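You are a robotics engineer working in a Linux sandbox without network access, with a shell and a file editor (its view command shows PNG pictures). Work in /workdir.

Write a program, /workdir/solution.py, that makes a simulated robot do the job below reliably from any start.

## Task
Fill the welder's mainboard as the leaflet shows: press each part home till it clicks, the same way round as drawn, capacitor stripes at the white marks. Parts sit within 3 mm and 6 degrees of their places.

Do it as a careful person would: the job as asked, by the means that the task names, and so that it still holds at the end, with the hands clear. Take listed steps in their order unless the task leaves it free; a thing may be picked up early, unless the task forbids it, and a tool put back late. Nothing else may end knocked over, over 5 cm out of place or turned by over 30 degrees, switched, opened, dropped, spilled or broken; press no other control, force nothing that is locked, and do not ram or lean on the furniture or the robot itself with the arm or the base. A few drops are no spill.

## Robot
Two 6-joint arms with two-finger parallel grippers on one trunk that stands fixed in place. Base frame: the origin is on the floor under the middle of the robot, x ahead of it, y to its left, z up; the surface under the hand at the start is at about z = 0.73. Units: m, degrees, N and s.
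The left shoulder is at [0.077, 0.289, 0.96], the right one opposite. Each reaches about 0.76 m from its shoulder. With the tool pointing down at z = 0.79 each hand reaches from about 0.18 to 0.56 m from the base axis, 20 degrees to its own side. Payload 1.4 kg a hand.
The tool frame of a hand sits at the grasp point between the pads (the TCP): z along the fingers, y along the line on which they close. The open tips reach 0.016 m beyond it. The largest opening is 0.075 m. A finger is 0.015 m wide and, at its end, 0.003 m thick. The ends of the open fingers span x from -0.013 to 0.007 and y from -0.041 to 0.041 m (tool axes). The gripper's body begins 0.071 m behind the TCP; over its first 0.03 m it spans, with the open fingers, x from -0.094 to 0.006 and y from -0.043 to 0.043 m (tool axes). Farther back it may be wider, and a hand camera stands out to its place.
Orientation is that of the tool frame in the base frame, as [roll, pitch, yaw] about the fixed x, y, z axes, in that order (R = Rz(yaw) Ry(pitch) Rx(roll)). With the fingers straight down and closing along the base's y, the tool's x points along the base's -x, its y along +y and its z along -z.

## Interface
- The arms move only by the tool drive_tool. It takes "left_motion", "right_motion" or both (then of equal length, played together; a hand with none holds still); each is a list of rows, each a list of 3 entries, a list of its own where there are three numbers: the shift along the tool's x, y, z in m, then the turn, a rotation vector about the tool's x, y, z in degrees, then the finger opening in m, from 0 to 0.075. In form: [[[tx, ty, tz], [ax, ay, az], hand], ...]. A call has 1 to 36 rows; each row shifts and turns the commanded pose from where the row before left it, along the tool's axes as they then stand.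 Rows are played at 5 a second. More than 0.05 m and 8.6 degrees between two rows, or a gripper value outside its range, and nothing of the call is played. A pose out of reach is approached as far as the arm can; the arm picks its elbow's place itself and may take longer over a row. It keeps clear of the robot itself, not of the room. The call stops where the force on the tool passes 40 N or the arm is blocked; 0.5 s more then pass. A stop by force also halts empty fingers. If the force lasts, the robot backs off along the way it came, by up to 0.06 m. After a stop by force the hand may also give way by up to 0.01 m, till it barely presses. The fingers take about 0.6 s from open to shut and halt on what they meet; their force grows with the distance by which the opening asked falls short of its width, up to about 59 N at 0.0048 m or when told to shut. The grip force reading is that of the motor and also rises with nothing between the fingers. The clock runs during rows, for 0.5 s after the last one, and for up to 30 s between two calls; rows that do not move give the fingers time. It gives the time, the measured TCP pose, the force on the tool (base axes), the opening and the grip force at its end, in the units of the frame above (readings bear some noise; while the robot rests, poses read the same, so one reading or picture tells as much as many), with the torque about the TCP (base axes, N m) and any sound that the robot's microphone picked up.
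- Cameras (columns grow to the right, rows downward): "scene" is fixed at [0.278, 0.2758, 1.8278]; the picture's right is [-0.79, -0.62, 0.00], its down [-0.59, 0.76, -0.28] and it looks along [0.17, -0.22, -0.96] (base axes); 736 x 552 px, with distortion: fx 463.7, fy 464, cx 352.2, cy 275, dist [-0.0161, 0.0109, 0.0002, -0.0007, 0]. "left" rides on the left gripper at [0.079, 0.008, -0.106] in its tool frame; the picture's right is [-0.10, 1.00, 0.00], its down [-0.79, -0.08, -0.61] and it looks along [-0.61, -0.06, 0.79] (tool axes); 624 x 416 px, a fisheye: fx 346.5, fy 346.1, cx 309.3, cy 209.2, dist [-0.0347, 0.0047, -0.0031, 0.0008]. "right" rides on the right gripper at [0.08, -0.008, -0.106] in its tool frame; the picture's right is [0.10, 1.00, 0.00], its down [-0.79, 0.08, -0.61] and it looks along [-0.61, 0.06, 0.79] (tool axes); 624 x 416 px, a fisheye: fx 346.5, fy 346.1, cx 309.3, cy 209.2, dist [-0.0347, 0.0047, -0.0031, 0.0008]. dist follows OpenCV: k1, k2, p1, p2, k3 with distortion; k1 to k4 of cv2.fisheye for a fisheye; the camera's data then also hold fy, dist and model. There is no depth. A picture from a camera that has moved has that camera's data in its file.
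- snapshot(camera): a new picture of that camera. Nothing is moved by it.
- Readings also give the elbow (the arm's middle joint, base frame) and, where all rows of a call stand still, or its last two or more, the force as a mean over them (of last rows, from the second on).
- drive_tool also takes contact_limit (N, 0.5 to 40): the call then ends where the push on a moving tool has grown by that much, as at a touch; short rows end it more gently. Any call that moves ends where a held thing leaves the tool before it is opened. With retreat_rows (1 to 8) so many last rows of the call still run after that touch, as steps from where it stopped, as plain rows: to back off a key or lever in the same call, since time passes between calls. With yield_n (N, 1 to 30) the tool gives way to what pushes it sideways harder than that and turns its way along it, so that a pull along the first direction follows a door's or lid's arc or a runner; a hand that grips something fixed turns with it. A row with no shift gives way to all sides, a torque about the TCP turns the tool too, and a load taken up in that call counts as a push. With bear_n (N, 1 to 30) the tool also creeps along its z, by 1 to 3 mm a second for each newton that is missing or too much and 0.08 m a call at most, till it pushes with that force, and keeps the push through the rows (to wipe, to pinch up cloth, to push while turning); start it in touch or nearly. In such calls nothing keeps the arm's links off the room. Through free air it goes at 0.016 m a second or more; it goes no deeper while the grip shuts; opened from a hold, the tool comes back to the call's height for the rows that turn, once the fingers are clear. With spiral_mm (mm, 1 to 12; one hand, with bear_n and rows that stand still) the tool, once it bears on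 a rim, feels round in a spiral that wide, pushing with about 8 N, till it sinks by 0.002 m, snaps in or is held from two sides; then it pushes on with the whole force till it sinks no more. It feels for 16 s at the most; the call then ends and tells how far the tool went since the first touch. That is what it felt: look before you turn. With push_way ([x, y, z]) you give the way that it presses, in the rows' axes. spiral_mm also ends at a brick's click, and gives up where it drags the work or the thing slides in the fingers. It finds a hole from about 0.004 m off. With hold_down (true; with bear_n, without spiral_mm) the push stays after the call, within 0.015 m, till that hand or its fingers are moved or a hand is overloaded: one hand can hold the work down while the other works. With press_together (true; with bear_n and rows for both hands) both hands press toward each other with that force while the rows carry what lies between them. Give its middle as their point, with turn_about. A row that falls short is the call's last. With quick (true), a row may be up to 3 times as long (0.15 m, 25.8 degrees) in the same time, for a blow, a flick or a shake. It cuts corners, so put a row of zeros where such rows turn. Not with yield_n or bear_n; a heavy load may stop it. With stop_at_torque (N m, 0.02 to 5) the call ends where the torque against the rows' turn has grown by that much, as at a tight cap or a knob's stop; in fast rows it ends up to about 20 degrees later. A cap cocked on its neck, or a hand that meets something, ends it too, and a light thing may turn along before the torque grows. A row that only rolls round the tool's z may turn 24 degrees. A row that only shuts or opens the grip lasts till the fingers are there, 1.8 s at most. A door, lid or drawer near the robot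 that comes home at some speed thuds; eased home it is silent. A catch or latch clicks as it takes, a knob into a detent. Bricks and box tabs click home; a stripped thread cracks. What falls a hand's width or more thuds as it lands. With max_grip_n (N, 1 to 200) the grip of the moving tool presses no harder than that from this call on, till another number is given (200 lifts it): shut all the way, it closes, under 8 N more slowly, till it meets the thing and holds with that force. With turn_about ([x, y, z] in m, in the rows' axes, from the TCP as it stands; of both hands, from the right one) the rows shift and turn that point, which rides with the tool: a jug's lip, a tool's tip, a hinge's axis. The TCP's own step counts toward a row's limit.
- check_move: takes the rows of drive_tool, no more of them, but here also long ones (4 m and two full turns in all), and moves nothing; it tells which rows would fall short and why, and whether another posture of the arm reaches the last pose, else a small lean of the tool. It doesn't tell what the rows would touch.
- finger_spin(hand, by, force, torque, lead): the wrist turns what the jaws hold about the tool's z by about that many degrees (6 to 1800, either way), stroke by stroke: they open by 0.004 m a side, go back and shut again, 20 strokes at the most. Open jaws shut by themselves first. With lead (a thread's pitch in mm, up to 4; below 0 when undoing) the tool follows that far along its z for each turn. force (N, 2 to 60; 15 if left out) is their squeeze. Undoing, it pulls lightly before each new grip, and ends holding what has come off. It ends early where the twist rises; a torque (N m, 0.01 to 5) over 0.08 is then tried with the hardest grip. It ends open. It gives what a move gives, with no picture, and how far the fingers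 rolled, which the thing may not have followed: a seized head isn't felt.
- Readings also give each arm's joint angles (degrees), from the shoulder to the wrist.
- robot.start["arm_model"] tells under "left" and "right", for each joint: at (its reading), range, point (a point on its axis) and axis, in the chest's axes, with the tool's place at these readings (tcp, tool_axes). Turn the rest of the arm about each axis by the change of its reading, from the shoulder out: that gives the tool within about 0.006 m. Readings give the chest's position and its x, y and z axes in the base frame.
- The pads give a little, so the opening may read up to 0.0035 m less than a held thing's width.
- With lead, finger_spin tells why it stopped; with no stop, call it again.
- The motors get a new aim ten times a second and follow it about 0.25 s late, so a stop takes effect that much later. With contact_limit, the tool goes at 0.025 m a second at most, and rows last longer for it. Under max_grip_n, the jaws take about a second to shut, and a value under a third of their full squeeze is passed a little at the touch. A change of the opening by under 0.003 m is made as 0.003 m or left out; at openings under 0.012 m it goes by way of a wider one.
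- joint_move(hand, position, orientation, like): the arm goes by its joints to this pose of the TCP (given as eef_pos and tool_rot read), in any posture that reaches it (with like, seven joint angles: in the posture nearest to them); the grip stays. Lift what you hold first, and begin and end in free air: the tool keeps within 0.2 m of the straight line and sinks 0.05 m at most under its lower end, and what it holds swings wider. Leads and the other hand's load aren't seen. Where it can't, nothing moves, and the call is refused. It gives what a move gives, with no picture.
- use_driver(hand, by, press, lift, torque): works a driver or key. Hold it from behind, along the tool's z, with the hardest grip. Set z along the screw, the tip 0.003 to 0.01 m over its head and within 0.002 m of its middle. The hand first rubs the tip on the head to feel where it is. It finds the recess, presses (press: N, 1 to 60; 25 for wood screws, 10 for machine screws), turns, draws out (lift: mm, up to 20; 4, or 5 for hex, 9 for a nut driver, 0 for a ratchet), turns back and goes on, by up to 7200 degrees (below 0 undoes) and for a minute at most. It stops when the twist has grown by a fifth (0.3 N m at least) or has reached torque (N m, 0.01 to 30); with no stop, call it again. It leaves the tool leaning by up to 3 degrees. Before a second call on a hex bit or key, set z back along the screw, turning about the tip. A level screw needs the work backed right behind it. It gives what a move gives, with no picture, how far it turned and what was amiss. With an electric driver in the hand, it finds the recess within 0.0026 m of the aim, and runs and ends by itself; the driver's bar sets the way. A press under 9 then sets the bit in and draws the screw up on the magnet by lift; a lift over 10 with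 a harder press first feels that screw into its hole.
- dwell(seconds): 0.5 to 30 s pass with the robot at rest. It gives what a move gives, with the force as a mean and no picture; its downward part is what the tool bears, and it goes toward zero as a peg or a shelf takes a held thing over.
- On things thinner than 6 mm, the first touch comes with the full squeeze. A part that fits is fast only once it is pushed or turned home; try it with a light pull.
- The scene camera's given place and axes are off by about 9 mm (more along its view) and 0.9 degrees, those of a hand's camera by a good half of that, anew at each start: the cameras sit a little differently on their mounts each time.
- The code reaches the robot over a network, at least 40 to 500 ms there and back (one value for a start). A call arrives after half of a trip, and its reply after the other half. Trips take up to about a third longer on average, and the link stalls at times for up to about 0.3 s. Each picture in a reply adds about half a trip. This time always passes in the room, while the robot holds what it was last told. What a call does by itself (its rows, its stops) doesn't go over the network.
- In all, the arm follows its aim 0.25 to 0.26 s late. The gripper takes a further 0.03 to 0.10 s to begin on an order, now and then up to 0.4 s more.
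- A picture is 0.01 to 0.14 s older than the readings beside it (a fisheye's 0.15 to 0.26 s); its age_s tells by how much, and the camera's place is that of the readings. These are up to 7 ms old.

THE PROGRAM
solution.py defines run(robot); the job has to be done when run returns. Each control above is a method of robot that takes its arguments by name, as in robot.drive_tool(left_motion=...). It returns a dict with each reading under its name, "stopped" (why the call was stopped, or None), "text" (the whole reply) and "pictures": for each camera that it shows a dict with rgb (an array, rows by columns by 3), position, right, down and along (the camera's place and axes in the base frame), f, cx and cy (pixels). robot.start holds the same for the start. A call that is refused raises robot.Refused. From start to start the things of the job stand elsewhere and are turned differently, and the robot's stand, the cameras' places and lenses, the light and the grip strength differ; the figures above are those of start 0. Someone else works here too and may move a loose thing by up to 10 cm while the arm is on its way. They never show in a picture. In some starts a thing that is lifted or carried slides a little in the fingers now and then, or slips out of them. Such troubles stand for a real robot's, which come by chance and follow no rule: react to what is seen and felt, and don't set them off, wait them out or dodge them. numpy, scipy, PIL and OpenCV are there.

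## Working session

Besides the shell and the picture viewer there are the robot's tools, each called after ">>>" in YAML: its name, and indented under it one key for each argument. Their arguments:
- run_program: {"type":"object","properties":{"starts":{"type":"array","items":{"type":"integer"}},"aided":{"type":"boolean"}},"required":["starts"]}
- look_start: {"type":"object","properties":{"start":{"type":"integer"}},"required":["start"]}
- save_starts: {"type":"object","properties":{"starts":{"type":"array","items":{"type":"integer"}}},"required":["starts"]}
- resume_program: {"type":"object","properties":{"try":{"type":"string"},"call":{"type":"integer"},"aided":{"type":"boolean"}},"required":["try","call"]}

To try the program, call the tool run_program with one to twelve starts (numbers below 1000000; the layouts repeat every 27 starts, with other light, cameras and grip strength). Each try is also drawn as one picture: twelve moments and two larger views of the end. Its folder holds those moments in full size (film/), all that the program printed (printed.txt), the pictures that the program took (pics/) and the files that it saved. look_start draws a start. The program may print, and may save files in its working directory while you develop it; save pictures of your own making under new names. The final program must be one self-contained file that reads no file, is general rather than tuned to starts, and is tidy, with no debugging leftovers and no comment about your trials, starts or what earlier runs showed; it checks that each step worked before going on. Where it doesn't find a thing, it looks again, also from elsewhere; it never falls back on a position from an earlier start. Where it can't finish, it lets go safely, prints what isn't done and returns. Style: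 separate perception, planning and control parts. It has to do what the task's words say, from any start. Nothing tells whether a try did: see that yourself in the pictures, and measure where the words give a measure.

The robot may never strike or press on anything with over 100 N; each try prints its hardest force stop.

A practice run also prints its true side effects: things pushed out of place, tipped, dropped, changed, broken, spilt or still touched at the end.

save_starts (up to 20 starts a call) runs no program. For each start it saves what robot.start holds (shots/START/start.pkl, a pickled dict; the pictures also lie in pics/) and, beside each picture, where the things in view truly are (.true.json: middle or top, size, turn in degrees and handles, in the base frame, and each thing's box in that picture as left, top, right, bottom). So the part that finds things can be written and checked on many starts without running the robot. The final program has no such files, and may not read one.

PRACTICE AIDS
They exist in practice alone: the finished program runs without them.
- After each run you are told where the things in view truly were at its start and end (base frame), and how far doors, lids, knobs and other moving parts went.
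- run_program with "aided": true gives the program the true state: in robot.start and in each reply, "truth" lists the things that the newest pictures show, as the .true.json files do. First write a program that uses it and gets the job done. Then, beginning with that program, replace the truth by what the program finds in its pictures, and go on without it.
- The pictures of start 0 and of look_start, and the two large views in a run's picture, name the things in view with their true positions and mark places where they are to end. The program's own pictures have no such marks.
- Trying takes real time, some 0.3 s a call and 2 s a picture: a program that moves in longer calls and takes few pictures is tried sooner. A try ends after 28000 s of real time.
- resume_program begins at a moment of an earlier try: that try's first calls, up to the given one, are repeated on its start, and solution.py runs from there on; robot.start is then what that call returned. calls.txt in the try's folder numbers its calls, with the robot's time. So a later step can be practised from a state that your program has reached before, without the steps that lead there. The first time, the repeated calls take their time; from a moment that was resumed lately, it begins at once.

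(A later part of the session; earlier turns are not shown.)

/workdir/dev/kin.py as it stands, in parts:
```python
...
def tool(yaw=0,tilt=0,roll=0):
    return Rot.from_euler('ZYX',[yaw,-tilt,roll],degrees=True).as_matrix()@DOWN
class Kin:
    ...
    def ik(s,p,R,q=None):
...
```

View /tmp/a.png

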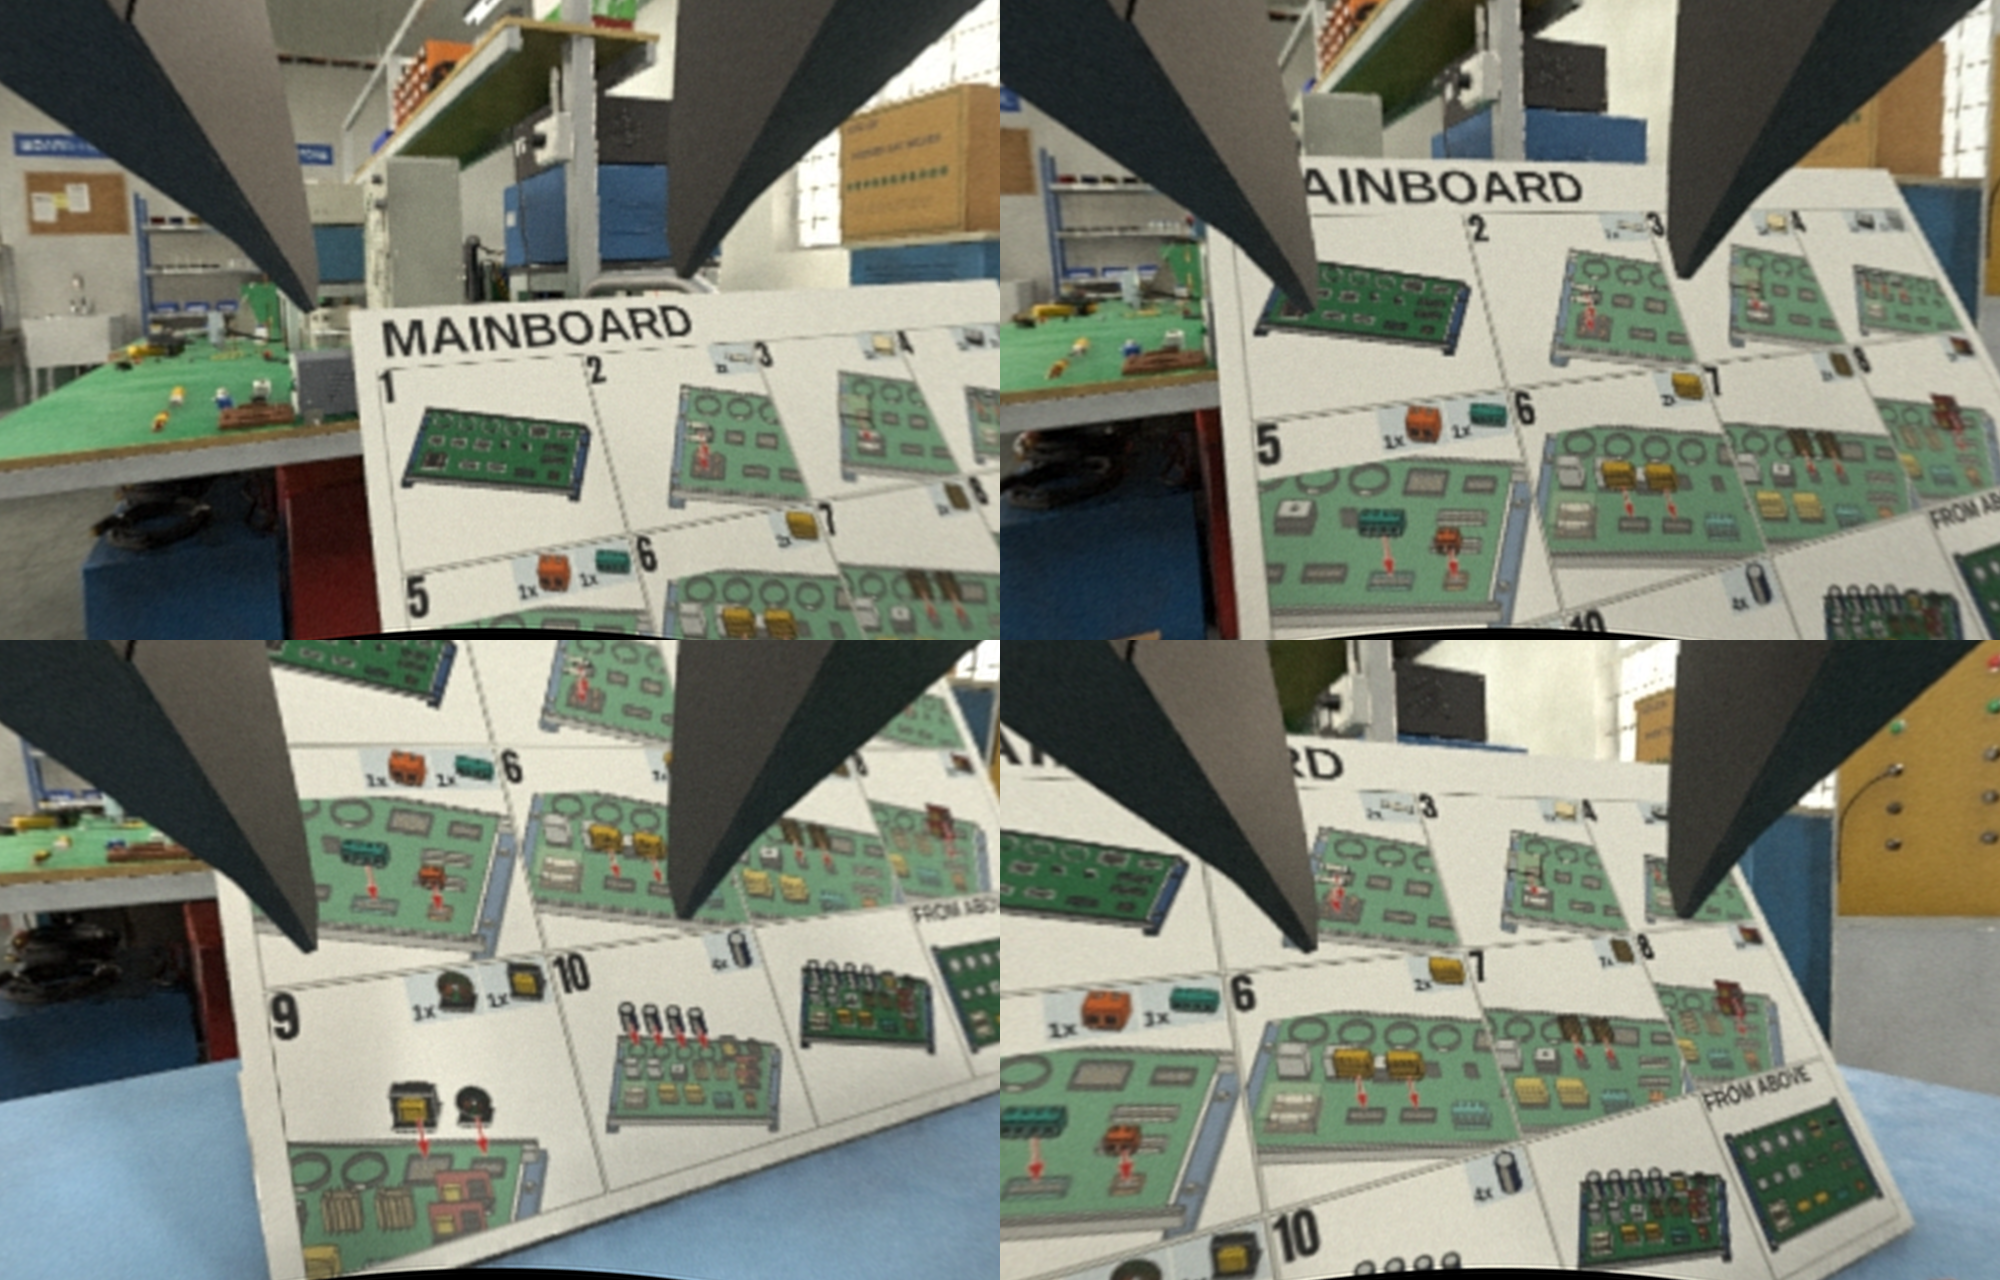

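View /tmp/b.png

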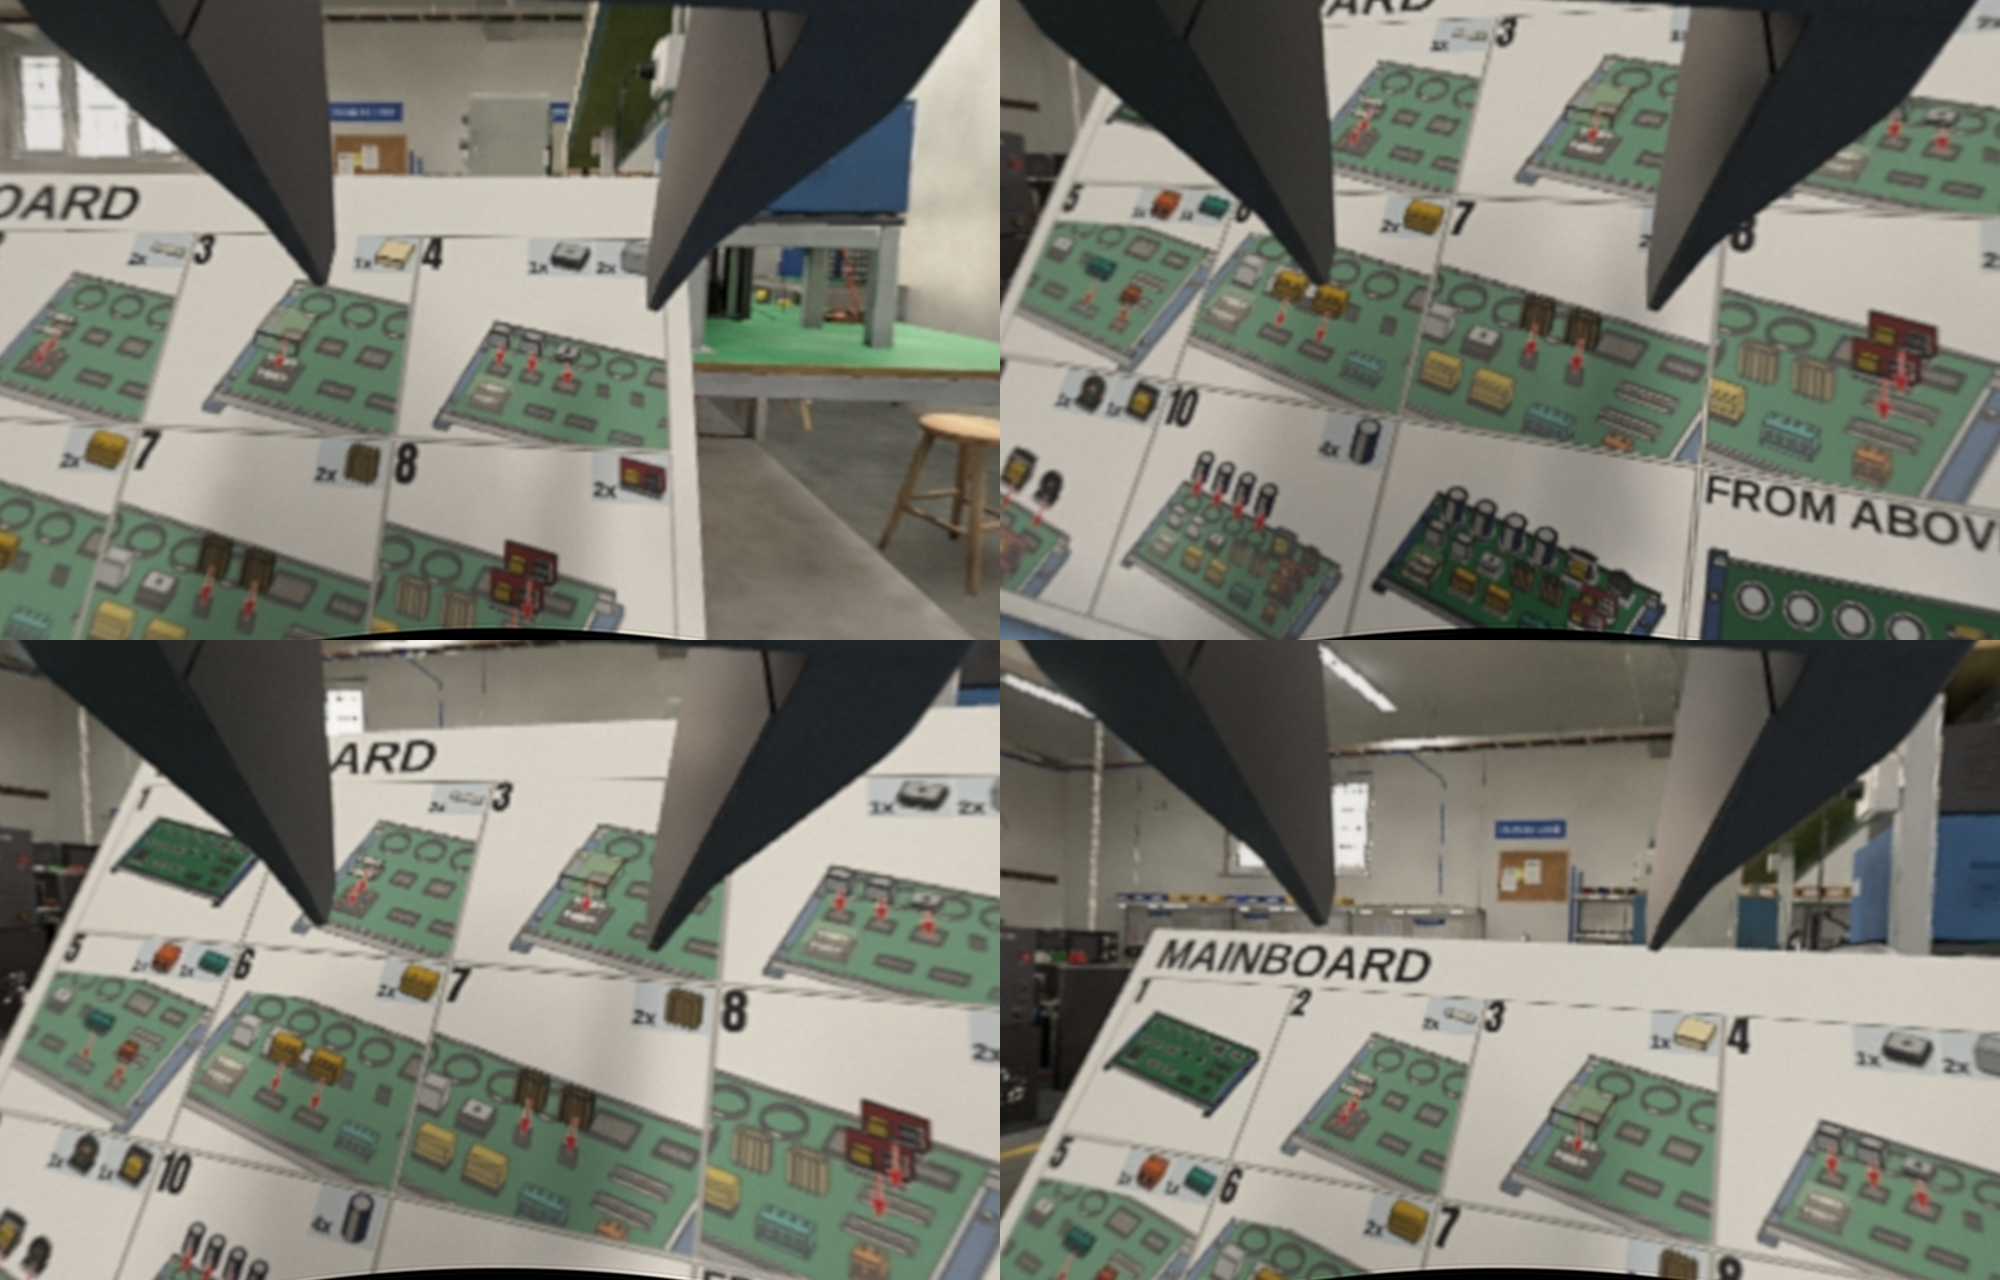

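```bash
cd /workdir
sed -n '1,/^if __name__/p' dev/kin.py | grep -v '^if __name__' > solution.py; cat >> solution.py <<'E'
def run(robot):
    import pickle
    log=[]
    for h,P0,tilt in (('left',(0.48,0.15,0.86),10),('left',(0.60,0.05,0.87),42),('right',(0.55,-0.12,0.87),25)):
        k=Kin(robot.start,h)
        p=np.array(P0);R=tool(0,tilt)
        r=robot.joint_move(hand=h,position=p.tolist(),orientation=Rot.from_matrix(R).as_euler('xyz',degrees=True).tolist())
        def rec(tag,r):
            log.append((h,tag,p.copy(),R.copy(),{a:b for a,b in r.items() if a not in('pictures','text')}))
        rec('jm',r)
        def step(d,n=1,tag=''):
            nonlocal p
            d=np.array(d,float); p=p+d
            r=robot.drive_tool(**{h+'_motion':[[(R.T@d/n).tolist(),[0,0,0],0.075]]*n})
            rec(tag,r)
        rec('dw',robot.dwell(seconds=2))
        step((0,0,0),1,'zero');step((0,0,0),5,'zero')
        for ax in range(3):
            e=np.eye(3)[ax]
            for s,n in ((1,8),(-1,16),(1,8)):
                for i in range(n): step(e*s*0.002,1,'ax%d'%ax)
            rec('dw',robot.dwell(seconds=2))
        robot.joint_move(hand=h,position=[0.35,0.35 if h=='left' else -0.35,0.95],orientation=[180,0,180])
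    pickle.dump(log,open('log.pkl','wb'))
E
```

```text
(no output)
```

>>> run_program:
  starts: [0]

```text
start 0: the program ran to its end; ended at 282 s after 312 calls; force stops 0; side effects: none; picture: runs/005_start0/film.png
truly, at the start (base frame, m): bus capacitor middle [0.546, 0.264, 0.755], turned -77.0 degrees; bus capacitor middle [0.67, 0.212, 0.755], turned -53.0 degrees; bus capacitor middle [0.564, 0.36, 0.755], turned -100.0 degrees; bus capacitor middle [0.558, 0.471, 0.755], turned -115.0 degrees; auxiliary transformer middle [0.532, -0.234, 0.751], turned -78.0 degrees; mains choke middle [0.661, -0.194, 0.753], turned -91.0 degrees; plug-in relay middle [0.398, 0.205, 0.747], turned -120.0 degrees; plug-in relay middle [0.368, 0.284, 0.747], turned -96.0 degrees; diode bridge middle [0.462, 0.386, 0.739], turned -110.0 degrees; clip-on heat sink middle [0.402, -0.161, 0.748], turned -86.0 degrees; clip-on heat sink middle [0.418, -0.315, 0.748], turned -100.0 degrees; gate driver card middle [0.368, -0.359, 0.752], turned -54.0 degrees; gate driver card middle [0.579, -0.382, 0.752], turned -83.0 degrees; board fuse middle [0.465, 0.319, 0.735], turned -112.0 degrees; board fuse middle [0.44, 0.242, 0.735], turned -84.0 degrees; fuse cover middle [0.422, 0.464, 0.742], turned -81.0 degrees
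truly, at the end (base frame, m): bus capacitor middle [0.546, 0.264, 0.755], turned -77.0 degrees; bus capacitor middle [0.67, 0.212, 0.755], turned -53.0 degrees; bus capacitor middle [0.564, 0.36, 0.755], turned -100.0 degrees; bus capacitor middle [0.558, 0.471, 0.755], turned -115.0 degrees; auxiliary transformer middle [0.532, -0.234, 0.751], turned -78.0 degrees; mains choke middle [0.661, -0.194, 0.753], turned -91.0 degrees; plug-in relay middle [0.398, 0.205, 0.747], turned -120.0 degrees; plug-in relay middle [0.368, 0.284, 0.747], turned -96.0 degrees; diode bridge middle [0.462, 0.386, 0.739], turned -110.0 degrees; clip-on heat sink middle [0.402, -0.161, 0.748], turned -86.0 degrees; clip-on heat sink middle [0.418, -0.315, 0.748], turned -100.0 degrees; gate driver card middle [0.368, -0.359, 0.752], turned -54.0 degrees; gate driver card middle [0.579, -0.382, 0.752], turned -83.0 degrees; board fuse middle [0.465, 0.319, 0.735], turned -112.0 degrees; board fuse middle [0.44, 0.242, 0.735], turned -84.0 degrees; fuse cover middle [0.422, 0.464, 0.742], turned -81.0 degrees
```

```bash
cd /workdir; ls runs/005_start0; cat > /tmp/an.py <<'E'
import sys,pickle; sys.path.insert(0,'dev')
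from kin import *
np.set_printoptions(precision=1,suppress=True,linewidth=200,sign=' ')
st=pickle.load(open('shots/0/start.pkl','rb'))
log=pickle.load(open('runs/005_start0/log.pkl','rb'))
n=0
for h,tag,p,R,r in log[:103]:
    k=Kin(st,h); qm=np.array(r[h+'_joint angles'])[k.idx]
    qc,e=k.ik(p,R,qm)
    n+=1
    if n>5 and n%2 and tag!='dw': continue
    print(tag,(p-log[0][2])*1000,(np.array(r[h+'_eef_pos'])-log[0][2])*1000,qm,np.round(qc-qm,1),r[h+'_force'])
E
python3 /tmp/an.py
```

```text
calls.txt
film
film.png
log.pkl
pics
printed.txt
solution.py
jm [ 0.  0.  0.] [-14.8   7.1  -4.2] [ 18.3  42.6  73.7  57.6  92.4  20.8] [ 0.8  0.4 -1.8 -1.9  0.9 -2. ] [-8.1, 3.7, -1.1]
dw [ 0.  0.  0.] [-8.3  2.7 -1.1] [ 18.7  42.6  72.9  56.7  92.4  19.7] [ 0.4  0.4 -1.  -1.1  0.9 -0.9] [-5.5, 2.0, -1.1]
zero [ 0.  0.  0.] [-8.2  2.6 -1.1] [ 18.7  42.6  72.8  56.7  92.4  19.7] [ 0.4  0.4 -0.9 -1.1  0.9 -0.9] [-5.7, 2.3, -1.9]
zero [ 0.  0.  0.] [-8.   2.4 -1. ] [ 18.7  42.6  72.8  56.7  92.5  19.7] [ 0.4  0.4 -0.9 -1.1  0.8 -0.9] [-5.4, 2.2, -0.8]
ax0 [ 2.  0.  0.] [-6.1  1.9  0.6] [ 18.7  42.6  72.4  56.7  92.5  19.6] [ 0.3  0.9 -1.3 -0.7  0.7 -0.9] [-7.1, 4.0, -1.7]
ax0 [ 4.  0.  0.] [-2.   0.7  4.1] [ 18.7  42.6  71.6  56.7  92.5  19.6] [ 0.2  1.3 -1.4 -0.4  0.7 -1. ] [-8.3, 3.2, -1.1]
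ax0 [ 8.  0.  0.] [ 5.9 -1.3  6.5] [ 18.6  43.4  69.7  56.7  92.5  19.4] [ 0.1  1.5 -1.2  0.4  0.7 -0.9] [-10.6, 3.7, -1.9]
ax0 [ 12.   0.   0.] [12.  -2.7  6.8] [ 18.6  44.4  67.9  56.9  92.5  19.3] [-0.   1.5 -1.1  0.9  0.7 -1. ] [-10.1, 3.9, -0.7]
ax0 [ 16.   0.   0.] [16.5 -3.2  6.9] [ 18.5  45.5  66.   57.7  92.5  19.1] [-0.1  1.4 -1.   0.9  0.6 -0.9] [-11.0, 3.7, -2.0]
ax0 [ 12.   0.   0.] [16.2 -3.3  6.7] [ 18.5  45.5  66.   57.8  92.5  19. ] [ 0.1  0.4  0.8  0.   0.7 -0.7] [-0.8, 0.3, 0.7]
ax0 [ 8.  0.  0.] [ 9.  -2.3  0.5] [ 18.6  45.5  67.4  57.8  92.5  19.1] [ 0.1 -0.6  1.1 -0.7  0.7 -0.6] [6.5, -1.5, 1.3]
ax0 [ 4.  0.  0.] [ 2.4 -0.3 -6.2] [ 18.7  45.5  69.1  57.5  92.5  19.1] [ 0.2 -1.6  1.1 -1.2  0.7 -0.5] [8.5, -3.4, 0.8]
ax0 [ 0.  0.  0.] [ -4.    1.6 -12.9] [ 18.7  45.3  71.   56.7  92.5  19.1] [ 0.4 -2.3  0.9 -1.1  0.8 -0.3] [10.5, -3.8, -0.8]
ax0 [-4.  0.  0.] [ -6.3   2.1 -12.4] [ 18.7  44.5  72.3  56.1  92.5  19.1] [ 0.5 -2.5  1.2 -1.1  0.8 -0.1] [11.1, -3.0, -0.3]
ax0 [-8.  0.  0.] [-10.3   1.5 -12. ] [ 19.   43.5  73.9  55.4  92.5  19.1] [ 0.4 -2.4  1.2 -1.1  0.8  0. ] [11.3, -3.3, 0.0]
ax0 [-12.   0.   0.] [-15.6   1.6 -12.1] [ 19.2  42.4  75.7  54.8  92.5  19.2] [ 0.4 -2.2  0.9 -1.1  0.8  0.1] [11.0, -2.7, -0.5]
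ax0 [-16.   0.   0.] [-18.5   0.9 -11.9] [ 19.5  41.7  76.9  54.2  92.6  19.2] [ 0.2 -2.4  1.2 -1.1  0.8  0.3] [10.7, -3.4, -1.1]
ax0 [-12.   0.   0.] [-18.7   0.7 -12.8] [ 19.4  41.7  77.2  54.   92.6  19.2] [ 0.2 -1.5 -0.6 -0.3  0.7  0.1] [1.5, 0.4, -1.8]
ax0 [-8.  0.  0.] [-17.    1.3 -11.3] [ 19.4  41.7  76.9  54.   92.6  19.1] [-0.  -0.6 -1.8  0.3  0.7  0. ] [-3.1, 1.6, -2.3]
ax0 [-4.  0.  0.] [-7.5 -1.6 -3.4] [ 19.3  41.7  74.9  54.   92.6  19.1] [-0.1  0.3 -1.4  1.   0.7 -0.1] [-6.5, 2.2, -1.3]
ax0 [ 0.  0.  0.] [-1.3 -3.3  3.9] [ 19.2  41.7  73.1  54.7  92.6  19.1] [-0.1  1.3 -1.2  0.9  0.7 -0.3] [-9.2, 2.9, -1.4]
dw [ 0.  0.  0.] [-1.2 -3.3  4. ] [ 19.2  41.8  73.1  54.8  92.6  19.1] [-0.1  1.2 -1.2  0.8  0.7 -0.3] [-8.1, 2.0, -1.2]
ax1 [ 0.  2.  0.] [-0.9 -2.6  4.3] [ 19.1  41.8  73.   54.8  92.6  19.1] [-0.3  1.  -0.8  0.7  0.6 -0.5] [-5.1, 1.0, -1.0]
ax1 [ 0.  6.  0.] [ 0.3  0.4  4.4] [ 18.7  41.8  73.1  54.8  92.6  19. ] [-0.3  0.7 -0.3  0.5  0.5 -0.9] [-4.9, 0.8, -0.8]
ax1 [  0.  10.   0.] [ 1.5  4.1  4.4] [ 18.3  41.7  73.1  54.8  92.6  18.6] [-0.4  0.5  0.2  0.2  0.5 -1. ] [-1.3, -0.7, 0.2]
ax1 [  0.  14.   0.] [ 2.5  8.1  4.5] [ 17.8  41.7  73.1  54.7  92.6  18.1] [-0.4  0.2  0.7  0.1  0.4 -1. ] [3.7, -2.4, 1.5]
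ax1 [  0.  14.   0.] [ 2.2  9.4  3.7] [ 17.6  41.7  73.2  54.7  92.6  17.9] [-0.2  0.2  0.6  0.1  0.4 -0.8] [2.0, 0.1, 1.1]
ax1 [  0.  10.   0.] [ 1.6  7.8  3.6] [ 17.9  41.7  73.2  54.8  92.6  17.9] [-0.   0.5  0.1  0.2  0.5 -0.3] [0.5, -0.6, 0.7]
ax1 [ 0.  6.  0.] [ 1.2  6.8  3.3] [ 18.   41.8  73.2  54.8  92.6  18. ] [ 0.4  0.7 -0.4  0.5  0.5  0.1] [-3.1, 1.3, 0.0]
ax1 [ 0.  2.  0.] [ 0.5  4.   3.6] [ 18.4  41.8  73.2  54.8  92.6  18. ] [ 0.4  1.  -1.   0.7  0.6  0.6] [-5.9, 3.5, -1.2]
ax1 [ 0. -2.  0.] [-0.3  0.   4.4] [ 18.9  41.8  72.9  54.9  92.6  18.3] [ 0.4  1.3 -1.3  0.9  0.7  0.7] [-8.1, 4.7, -1.3]
ax1 [ 0. -6.  0.] [-0.3 -4.5  5.8] [ 19.4  41.9  72.5  55.1  92.6  18.7] [ 0.4  1.6 -1.5  1.   0.8  0.8] [-9.0, 4.6, -1.2]
ax1 [  0. -10.   0.] [ 1.  -8.7  7.2] [ 19.8  42.3  71.4  55.6  92.6  19.1] [ 0.4  1.5 -1.   0.8  0.8  0.9] [-9.7, 4.3, -1.5]
ax1 [  0. -14.   0.] [  1.1 -12.6   7.6] [ 20.2  42.6  70.8  56.   92.6  19.5] [ 0.5  1.6 -1.   0.7  0.9  0.9] [-11.0, 4.4, -1.6]
ax1 [  0. -14.   0.] [  0.1 -14.1   7.2] [ 20.4  42.7  70.7  56.   92.6  19.8] [ 0.3  1.5 -1.   0.7  0.9  0.6] [-8.5, 4.4, 0.0]
ax1 [  0. -10.   0.] [  0.9 -12.9   7.5] [ 20.2  42.7  70.7  56.   92.6  19.8] [ 0.   1.1 -0.3  0.4  0.8  0.2] [-3.5, 1.5, 0.5]
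ax1 [ 0. -6.  0.] [  1.4 -11.8   7.4] [ 20.1  42.7  70.7  56.   92.6  19.7] [-0.3  0.8  0.3  0.1  0.8 -0.2] [0.0, -0.9, 0.1]
ax1 [ 0. -2.  0.] [ 2.3 -9.2  7.1] [ 19.7  42.7  70.8  56.   92.6  19.7] [-0.4  0.4  0.8 -0.2  0.7 -0.7] [2.2, -1.3, 2.0]
dw [ 0.  0.  0.] [ 2.6 -6.6  6.9] [ 19.4  42.7  70.8  56.   92.6  19.6] [-0.3  0.3  1.1 -0.4  0.7 -0.8] [3.2, -2.3, 1.4]
ax2 [ 0.  0.  4.] [ 2.5 -6.7  7. ] [ 19.4  42.7  70.9  56.   92.6  19.6] [-0.3  0.1  0.4  0.4  0.7 -0.8] [1.7, -2.0, -0.1]
ax2 [ 0.  0.  8.] [ 1.5 -6.1  7.1] [ 19.4  42.7  70.9  56.2  92.6  19.6] [-0.3 -0.1 -0.2  1.   0.7 -0.8] [-0.7, -0.2, -0.9]
ax2 [  0.   0.  12.] [-1.4 -5.1  7.2] [ 19.4  42.6  70.8  57.   92.7  19.6] [-0.3 -0.2 -0.7  1.   0.6 -0.8] [-2.3, 0.3, -2.4]
ax2 [  0.   0.  16.] [-3.8 -3.9  8.2] [ 19.4  42.6  70.6  57.9  92.7  19.6] [-0.3 -0.3 -1.2  0.9  0.6 -0.8] [-4.3, 2.1, -2.8]
ax2 [  0.   0.  12.] [-3.6 -3.9  8.3] [ 19.4  42.6  70.6  57.9  92.7  19.6] [-0.3 -0.2 -0.5  0.1  0.6 -0.8] [-1.4, -0.5, -1.2]
ax2 [ 0.  0.  8.] [-3.5 -3.9  8.2] [ 19.4  42.6  70.6  57.8  92.7  19.6] [-0.3  0.   0.1 -0.6  0.6 -0.8] [0.4, -1.8, 0.9]
ax2 [ 0.  0.  4.] [-2.8 -4.1  8.1] [ 19.4  42.7  70.6  57.6  92.7  19.6] [-0.3  0.1  0.7 -1.2  0.6 -0.8] [3.4, -1.9, 0.9]
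ax2 [ 0.  0.  0.] [-0.3 -4.6  7.4] [ 19.3  42.7  70.7  57.   92.7  19.6] [-0.2  0.3  1.2 -1.4  0.6 -0.8] [2.7, -1.5, 2.1]
ax2 [ 0.  0. -4.] [-1.  -4.4  3.2] [ 19.3  42.7  71.6  55.9  92.7  19.6] [-0.2  0.5  0.9 -1.   0.6 -0.8] [3.9, -2.0, 1.9]
ax2 [ 0.  0. -8.] [-0.5 -4.7  0.4] [ 19.3  42.7  72.3  55.1  92.7  19.6] [-0.2  0.7  0.7 -1.   0.6 -0.8] [3.1, -1.4, 2.9]
ax2 [  0.   0. -12.] [ 1.  -4.9 -1.3] [ 19.3  42.8  72.7  54.3  92.7  19.6] [-0.2  0.8  0.9 -1.   0.6 -0.8] [2.0, -0.9, 2.9]
ax2 [  0.   0. -16.] [ 2.1 -5.1 -3. ] [ 19.3  42.8  72.9  53.6  92.7  19.6] [-0.2  1.1  1.2 -1.   0.6 -0.8] [1.1, -1.3, 2.1]
ax2 [  0.   0. -12.] [ 2.1 -5.1 -3. ] [ 19.3  42.8  72.9  53.6  92.7  19.6] [-0.2  0.8  0.7 -0.3  0.6 -0.8] [0.8, -0.6, 2.5]
ax2 [ 0.  0. -8.] [ 2.  -5.1 -2.9] [ 19.3  42.8  72.9  53.7  92.7  19.6] [-0.2  0.6  0.1  0.4  0.6 -0.8] [-0.3, -0.5, 0.5]
ax2 [ 0.  0. -4.] [ 1.7 -4.8 -2.8] [ 19.3  42.8  72.9  53.8  92.7  19.6] [-0.2  0.4 -0.4  1.1  0.6 -0.8] [-1.9, 0.6, 0.0]
ax2 [ 0.  0.  0.] [-0.8 -3.9 -2.5] [ 19.3  42.8  72.9  54.5  92.7  19.6] [-0.2  0.2 -1.   1.1  0.6 -0.8] [-3.9, 0.8, -1.7]
dw [ 0.  0.  0.] [-1.1 -3.7 -2.3] [ 19.3  42.8  72.9  54.6  92.7  19.5] [-0.2  0.2 -1.   1.   0.6 -0.7] [-4.8, 2.0, -0.9]
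```

```bash
cd /workdir
sed -n '1,/^if __name__/p' dev/kin.py | grep -v '^if __name__' > solution.py; cat >> solution.py <<'E'
def run(robot):
    import pickle,time
    log=[]; t0=time.time()
    rng=np.random.default_rng(int(robot.start['left_eef_pos'][0]*1e4))
    K={h:Kin(robot.start,h) for h in ('left','right')}
    def jm(h,p,R): return robot.joint_move(hand=h,position=list(map(float,p)),orientation=Rot.from_matrix(R).as_euler('xyz',degrees=True).tolist())
    def ok(h,p,R):
        q,e=K[h].ik(np.array(p),R)
        return e<1e-3 and q[2]>30 and abs(q[3])<85
    def shot(h,p,R,tag):
        try: jm(h,p,R)
        except robot.Refused as e: print('refused',p); return
        r=robot.dwell(seconds=0.8)
        s=robot.snapshot(camera=h)
        log.append((h,tag,np.array(p),R,{a:b for a,b in r.items() if a not in('pictures','text')},s['pictures'][h]))
    truth=robot.start['truth']
    things=truth['things'] if isinstance(truth,dict) else truth
    park={'left':(0.25,0.48,0.97),'right':(0.25,-0.48,0.97)}
    for h in park: jm(h,park[h],tool())
    for h,sg in (('left',1),('right',-1)):
        jm(h,(0.42,0.1*sg,0.95),tool())
        n=0
        while n<20:
            tilt=rng.uniform(-15,40); yaw=rng.uniform(-35,35); R=tool(yaw,tilt,rng.uniform(-8,8))
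            p=(rng.uniform(0.40,0.64),sg*rng.uniform(-0.02,0.16),rng.uniform(0.83,0.9))
            if ok(h,p,R): shot(h,p,R,'board'); n+=1
        seen=set()
        for t in things:
            c=np.array(t['centre'])
            if c[1]*sg<0 or t['name'] in seen: continue
            seen.add(t['name'])
            for dy in (0,45*rng.choice([-1,1])):
                yaw=t['yaw']+90+dy
                p=np.array([c[0],c[1],0.835])+0.025*np.array([np.cos(np.radians(yaw)),np.sin(np.radians(yaw)),0])
                for tilt in range(0 if dy else -10,45,5):
                    if ok(h,p,tool(yaw,tilt)): shot(h,p,tool(yaw,tilt),t['name']); break
        if h=='right':
            for p in ((0.42,-0.25,0.83),(0.45,-0.35,0.83),(0.48,-0.45,0.83),(0.5,-0.25,0.83),(0.55,-0.35,0.83)):
                for tilt in range(0,45,5):
                    if ok(h,p,tool(0,tilt)): shot(h,p,tool(0,tilt),'misc'); break
        jm(h,park[h],tool())
    pickle.dump((robot.start,log),open('log.pkl','wb'))
    print(len(log),time.time()-t0)
E
```

```text
(no output)
```

>>> run_program:
  starts: [0,1,4]
  aided: true

```text
start 0: the program ran to its end; ended at 176 s after 192 calls; force stops 0; side effects: none; picture: runs/006_start0/film.png
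truly, at the start (base frame, m): bus capacitor middle [0.546, 0.264, 0.755], turned -77.0 degrees; bus capacitor middle [0.67, 0.212, 0.755], turned -53.0 degrees; bus capacitor middle [0.564, 0.36, 0.755], turned -100.0 degrees; bus capacitor middle [0.558, 0.471, 0.755], turned -115.0 degrees; auxiliary transformer middle [0.532, -0.234, 0.751], turned -78.0 degrees; mains choke middle [0.661, -0.194, 0.753], turned -91.0 degrees; plug-in relay middle [0.398, 0.205, 0.747], turned -120.0 degrees; plug-in relay middle [0.368, 0.284, 0.747], turned -96.0 degrees; diode bridge middle [0.462, 0.386, 0.739], turned -110.0 degrees; clip-on heat sink middle [0.402, -0.161, 0.748], turned -86.0 degrees; clip-on heat sink middle [0.418, -0.315, 0.748], turned -100.0 degrees; gate driver card middle [0.368, -0.359, 0.752], turned -54.0 degrees; gate driver card middle [0.579, -0.382, 0.752], turned -83.0 degrees; board fuse middle [0.465, 0.319, 0.735], turned -112.0 degrees; board fuse middle [0.44, 0.242, 0.735], turned -84.0 degrees; fuse cover middle [0.422, 0.464, 0.742], turned -81.0 degrees
truly, at the end (base frame, m): bus capacitor middle [0.638, 0.243, 0.755], turned -80.0 degrees; bus capacitor middle [0.67, 0.212, 0.755], turned -53.0 degrees; bus capacitor middle [0.564, 0.36, 0.755], turned -100.0 degrees; bus capacitor middle [0.558, 0.471, 0.755], turned -115.0 degrees; auxiliary transformer middle [0.491, -0.248, 0.748], turned -59.0 degrees; mains choke middle [0.661, -0.194, 0.753], turned -91.0 degrees; plug-in relay middle [0.398, 0.205, 0.747], turned -120.0 degrees; plug-in relay middle [0.368, 0.284, 0.747], turned -96.0 degrees; diode bridge middle [0.462, 0.386, 0.739], turned -110.0 degrees; clip-on heat sink middle [0.402, -0.161, 0.748], turned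 -86.0 degrees; clip-on heat sink middle [0.418, -0.315, 0.748], turned -100.0 degrees; gate driver card middle [0.368, -0.359, 0.752], turned -54.0 degrees; gate driver card middle [0.579, -0.382, 0.752], turned -83.0 degrees; board fuse middle [0.465, 0.319, 0.735], turned -112.0 degrees; board fuse middle [0.44, 0.242, 0.735], turned -84.0 degrees; fuse cover middle [0.422, 0.464, 0.742], turned -81.0 degrees
62 394.3493239879608

start 1: the program ran to its end; ended at 202 s after 195 calls; force stops 0; side effects: none; picture: runs/006_start1/film.png
truly, at the start (base frame, m): bus capacitor middle [0.567, 0.251, 0.755], turned -78.0 degrees; bus capacitor middle [0.592, 0.368, 0.755], turned -116.0 degrees; bus capacitor middle [0.591, 0.429, 0.755], turned -94.0 degrees; bus capacitor middle [0.6, 0.511, 0.755], turned -74.0 degrees; auxiliary transformer middle [0.613, -0.206, 0.751], turned -70.0 degrees; mains choke middle [0.566, -0.284, 0.753], turned -61.0 degrees; plug-in relay middle [0.395, 0.207, 0.747], turned -82.0 degrees; plug-in relay middle [0.505, 0.258, 0.747], turned -73.0 degrees; diode bridge middle [0.33, 0.337, 0.739], turned -120.0 degrees; clip-on heat sink middle [0.4, -0.131, 0.748], turned -97.0 degrees; clip-on heat sink middle [0.533, -0.189, 0.748], turned -105.0 degrees; gate driver card middle [0.489, -0.276, 0.752], turned -78.0 degrees; gate driver card middle [0.563, -0.395, 0.752], turned -124.0 degrees; board fuse middle [0.504, 0.323, 0.735], turned -85.0 degrees; board fuse middle [0.472, 0.381, 0.735], turned -108.0 degrees; fuse cover middle [0.482, 0.506, 0.742], turned -77.0 degrees
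truly, at the end (base frame, m): bus capacitor middle [0.567, 0.251, 0.755], turned -78.0 degrees; bus capacitor middle [0.592, 0.368, 0.755], turned -116.0 degrees; bus capacitor middle [0.591, 0.429, 0.755], turned -94.0 degrees; bus capacitor middle [0.6, 0.511, 0.755], turned -74.0 degrees; auxiliary transformer middle [0.613, -0.206, 0.751], turned -70.0 degrees; mains choke middle [0.566, -0.284, 0.753], turned -61.0 degrees; plug-in relay middle [0.395, 0.207, 0.747], turned -82.0 degrees; plug-in relay middle [0.505, 0.258, 0.747], turned -73.0 degrees; diode bridge middle [0.33, 0.337, 0.739], turned -120.0 degrees; clip-on heat sink middle [0.4, -0.131, 0.748], turned -97.0 degrees; clip-on heat sink middle [0.533, -0.189, 0.748], turned -105.0 degrees; gate driver card middle [0.489, -0.276, 0.752], turned -78.0 degrees; gate driver card middle [0.563, -0.395, 0.752], turned -124.0 degrees; board fuse middle [0.504, 0.323, 0.735], turned -85.0 degrees; board fuse middle [0.472, 0.381, 0.735], turned -108.0 degrees; fuse cover middle [0.482, 0.506, 0.742], turned -77.0 degrees
63 455.255402803421

start 4: the program ran to its end; ended at 185 s after 195 calls; force stops 0; side effects: none; picture: runs/006_start4/film.png
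truly, at the start (base frame, m): bus capacitor middle [0.573, 0.232, 0.755], turned -79.0 degrees; bus capacitor middle [0.654, 0.267, 0.755], turned -65.0 degrees; bus capacitor middle [0.541, 0.399, 0.755], turned -92.0 degrees; bus capacitor middle [0.601, 0.404, 0.755], turned -126.0 degrees; auxiliary transformer middle [0.6, -0.22, 0.751], turned -96.0 degrees; mains choke middle [0.543, -0.311, 0.753], turned -101.0 degrees; plug-in relay middle [0.4, 0.192, 0.747], turned -94.0 degrees; plug-in relay middle [0.572, 0.334, 0.747], turned -76.0 degrees; diode bridge middle [0.424, 0.385, 0.739], turned -96.0 degrees; clip-on heat sink middle [0.438, -0.255, 0.748], turned -110.0 degrees; clip-on heat sink middle [0.493, -0.324, 0.748], turned -92.0 degrees; gate driver card middle [0.448, -0.316, 0.752], turned -68.0 degrees; gate driver card middle [0.526, -0.418, 0.752], turned -66.0 degrees; board fuse middle [0.313, 0.178, 0.735], turned -111.0 degrees; board fuse middle [0.377, 0.262, 0.735], turned -92.0 degrees; fuse cover middle [0.481, 0.496, 0.742], turned -105.0 degrees
truly, at the end (base frame, m): bus capacitor middle [0.573, 0.232, 0.755], turned -79.0 degrees; bus capacitor middle [0.654, 0.267, 0.755], turned -65.0 degrees; bus capacitor middle [0.541, 0.399, 0.755], turned -92.0 degrees; bus capacitor middle [0.601, 0.404, 0.755], turned -126.0 degrees; auxiliary transformer middle [0.6, -0.22, 0.751], turned -96.0 degrees; mains choke middle [0.543, -0.311, 0.753], turned -101.0 degrees; plug-in relay middle [0.4, 0.192, 0.747], turned -94.0 degrees; plug-in relay middle [0.572, 0.334, 0.747], turned -76.0 degrees; diode bridge middle [0.424, 0.385, 0.739], turned -96.0 degrees; clip-on heat sink middle [0.438, -0.255, 0.748], turned -110.0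 degrees; clip-on heat sink middle [0.493, -0.324, 0.748], turned -92.0 degrees; gate driver card middle [0.448, -0.316, 0.752], turned -68.0 degrees; gate driver card middle [0.526, -0.418, 0.752], turned -66.0 degrees; board fuse middle [0.313, 0.178, 0.735], turned -111.0 degrees; board fuse middle [0.377, 0.262, 0.735], turned -92.0 degrees; fuse cover middle [0.481, 0.496, 0.742], turned -105.0 degrees
63 423.18949937820435
```

```bash
cd /workdir; ls runs
```

```text
002_start1
003_start0
004_start0
005_start0
006_start0
006_start1
006_start4
```

```bash
cd /workdir; cat > dev/data.py <<'E'
import pickle,numpy as np,cv2
def load(run):
    return pickle.load(open(f'/workdir/runs/{run}/log.pkl','rb'))
def bgr(p): return np.ascontiguousarray(p['rgb'][:,:,::-1])
def montage(ims,n,f='/tmp/a.png'):
    h=max(i.shape[0] for i in ims);w=max(i.shape[1] for i in ims)
    ims=[cv2.copyMakeBorder(i,0,h-i.shape[0],0,w-i.shape[1],0) for i in ims]
    while len(ims)%n: ims.append(np.zeros_like(ims[0]))
    cv2.imwrite(f,np.vstack([np.hstack(ims[i:i+n]) for i in range(0,len(ims),n)]))
E
python3 -c "
import sys; sys.path.insert(0,'dev')
from data import *
st,log=load('006_start0')
print(log[0][4]['truth'] if 'truth' in log[0][4] else None, type(st['truth']), st['truth'][0] if isinstance(st['truth'],list) else st['truth'].keys())
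ims=[cv2.rotate(bgr(l[5]),cv2.ROTATE_180)[100:] for l in log if l[1] not in('board',)]
montage(ims[:12],3); montage(ims[10:],3,'/tmp/b.png')
" | cut -c1-600
```

```text
[{'name': 'bus capacitor', 'centre': [0.546, 0.264, 0.755], 'size': [0.035, 0.035, 0.05], 'yaw': -77.0, 'tilt': 0, 'foot_top_z': [0.73, 0.78]}, {'name': 'bus capacitor', 'centre': [0.67, 0.212, 0.755], 'size': [0.035, 0.035, 0.05], 'yaw': -53.0, 'tilt': 0, 'foot_top_z': [0.73, 0.78]}, {'name': 'bus capacitor', 'centre': [0.564, 0.36, 0.755], 'size': [0.035, 0.035, 0.05], 'yaw': -100.0, 'tilt': 0, 'foot_top_z': [0.73, 0.78]}, {'name': 'bus capacitor', 'centre': [0.558, 0.471, 0.755], 'size': [0.035, 0.035, 0.05], 'yaw': -115.0, 'tilt': 0, 'foot_top_z': [0.73, 0.78]}, {'name': 'auxiliary transfo
```

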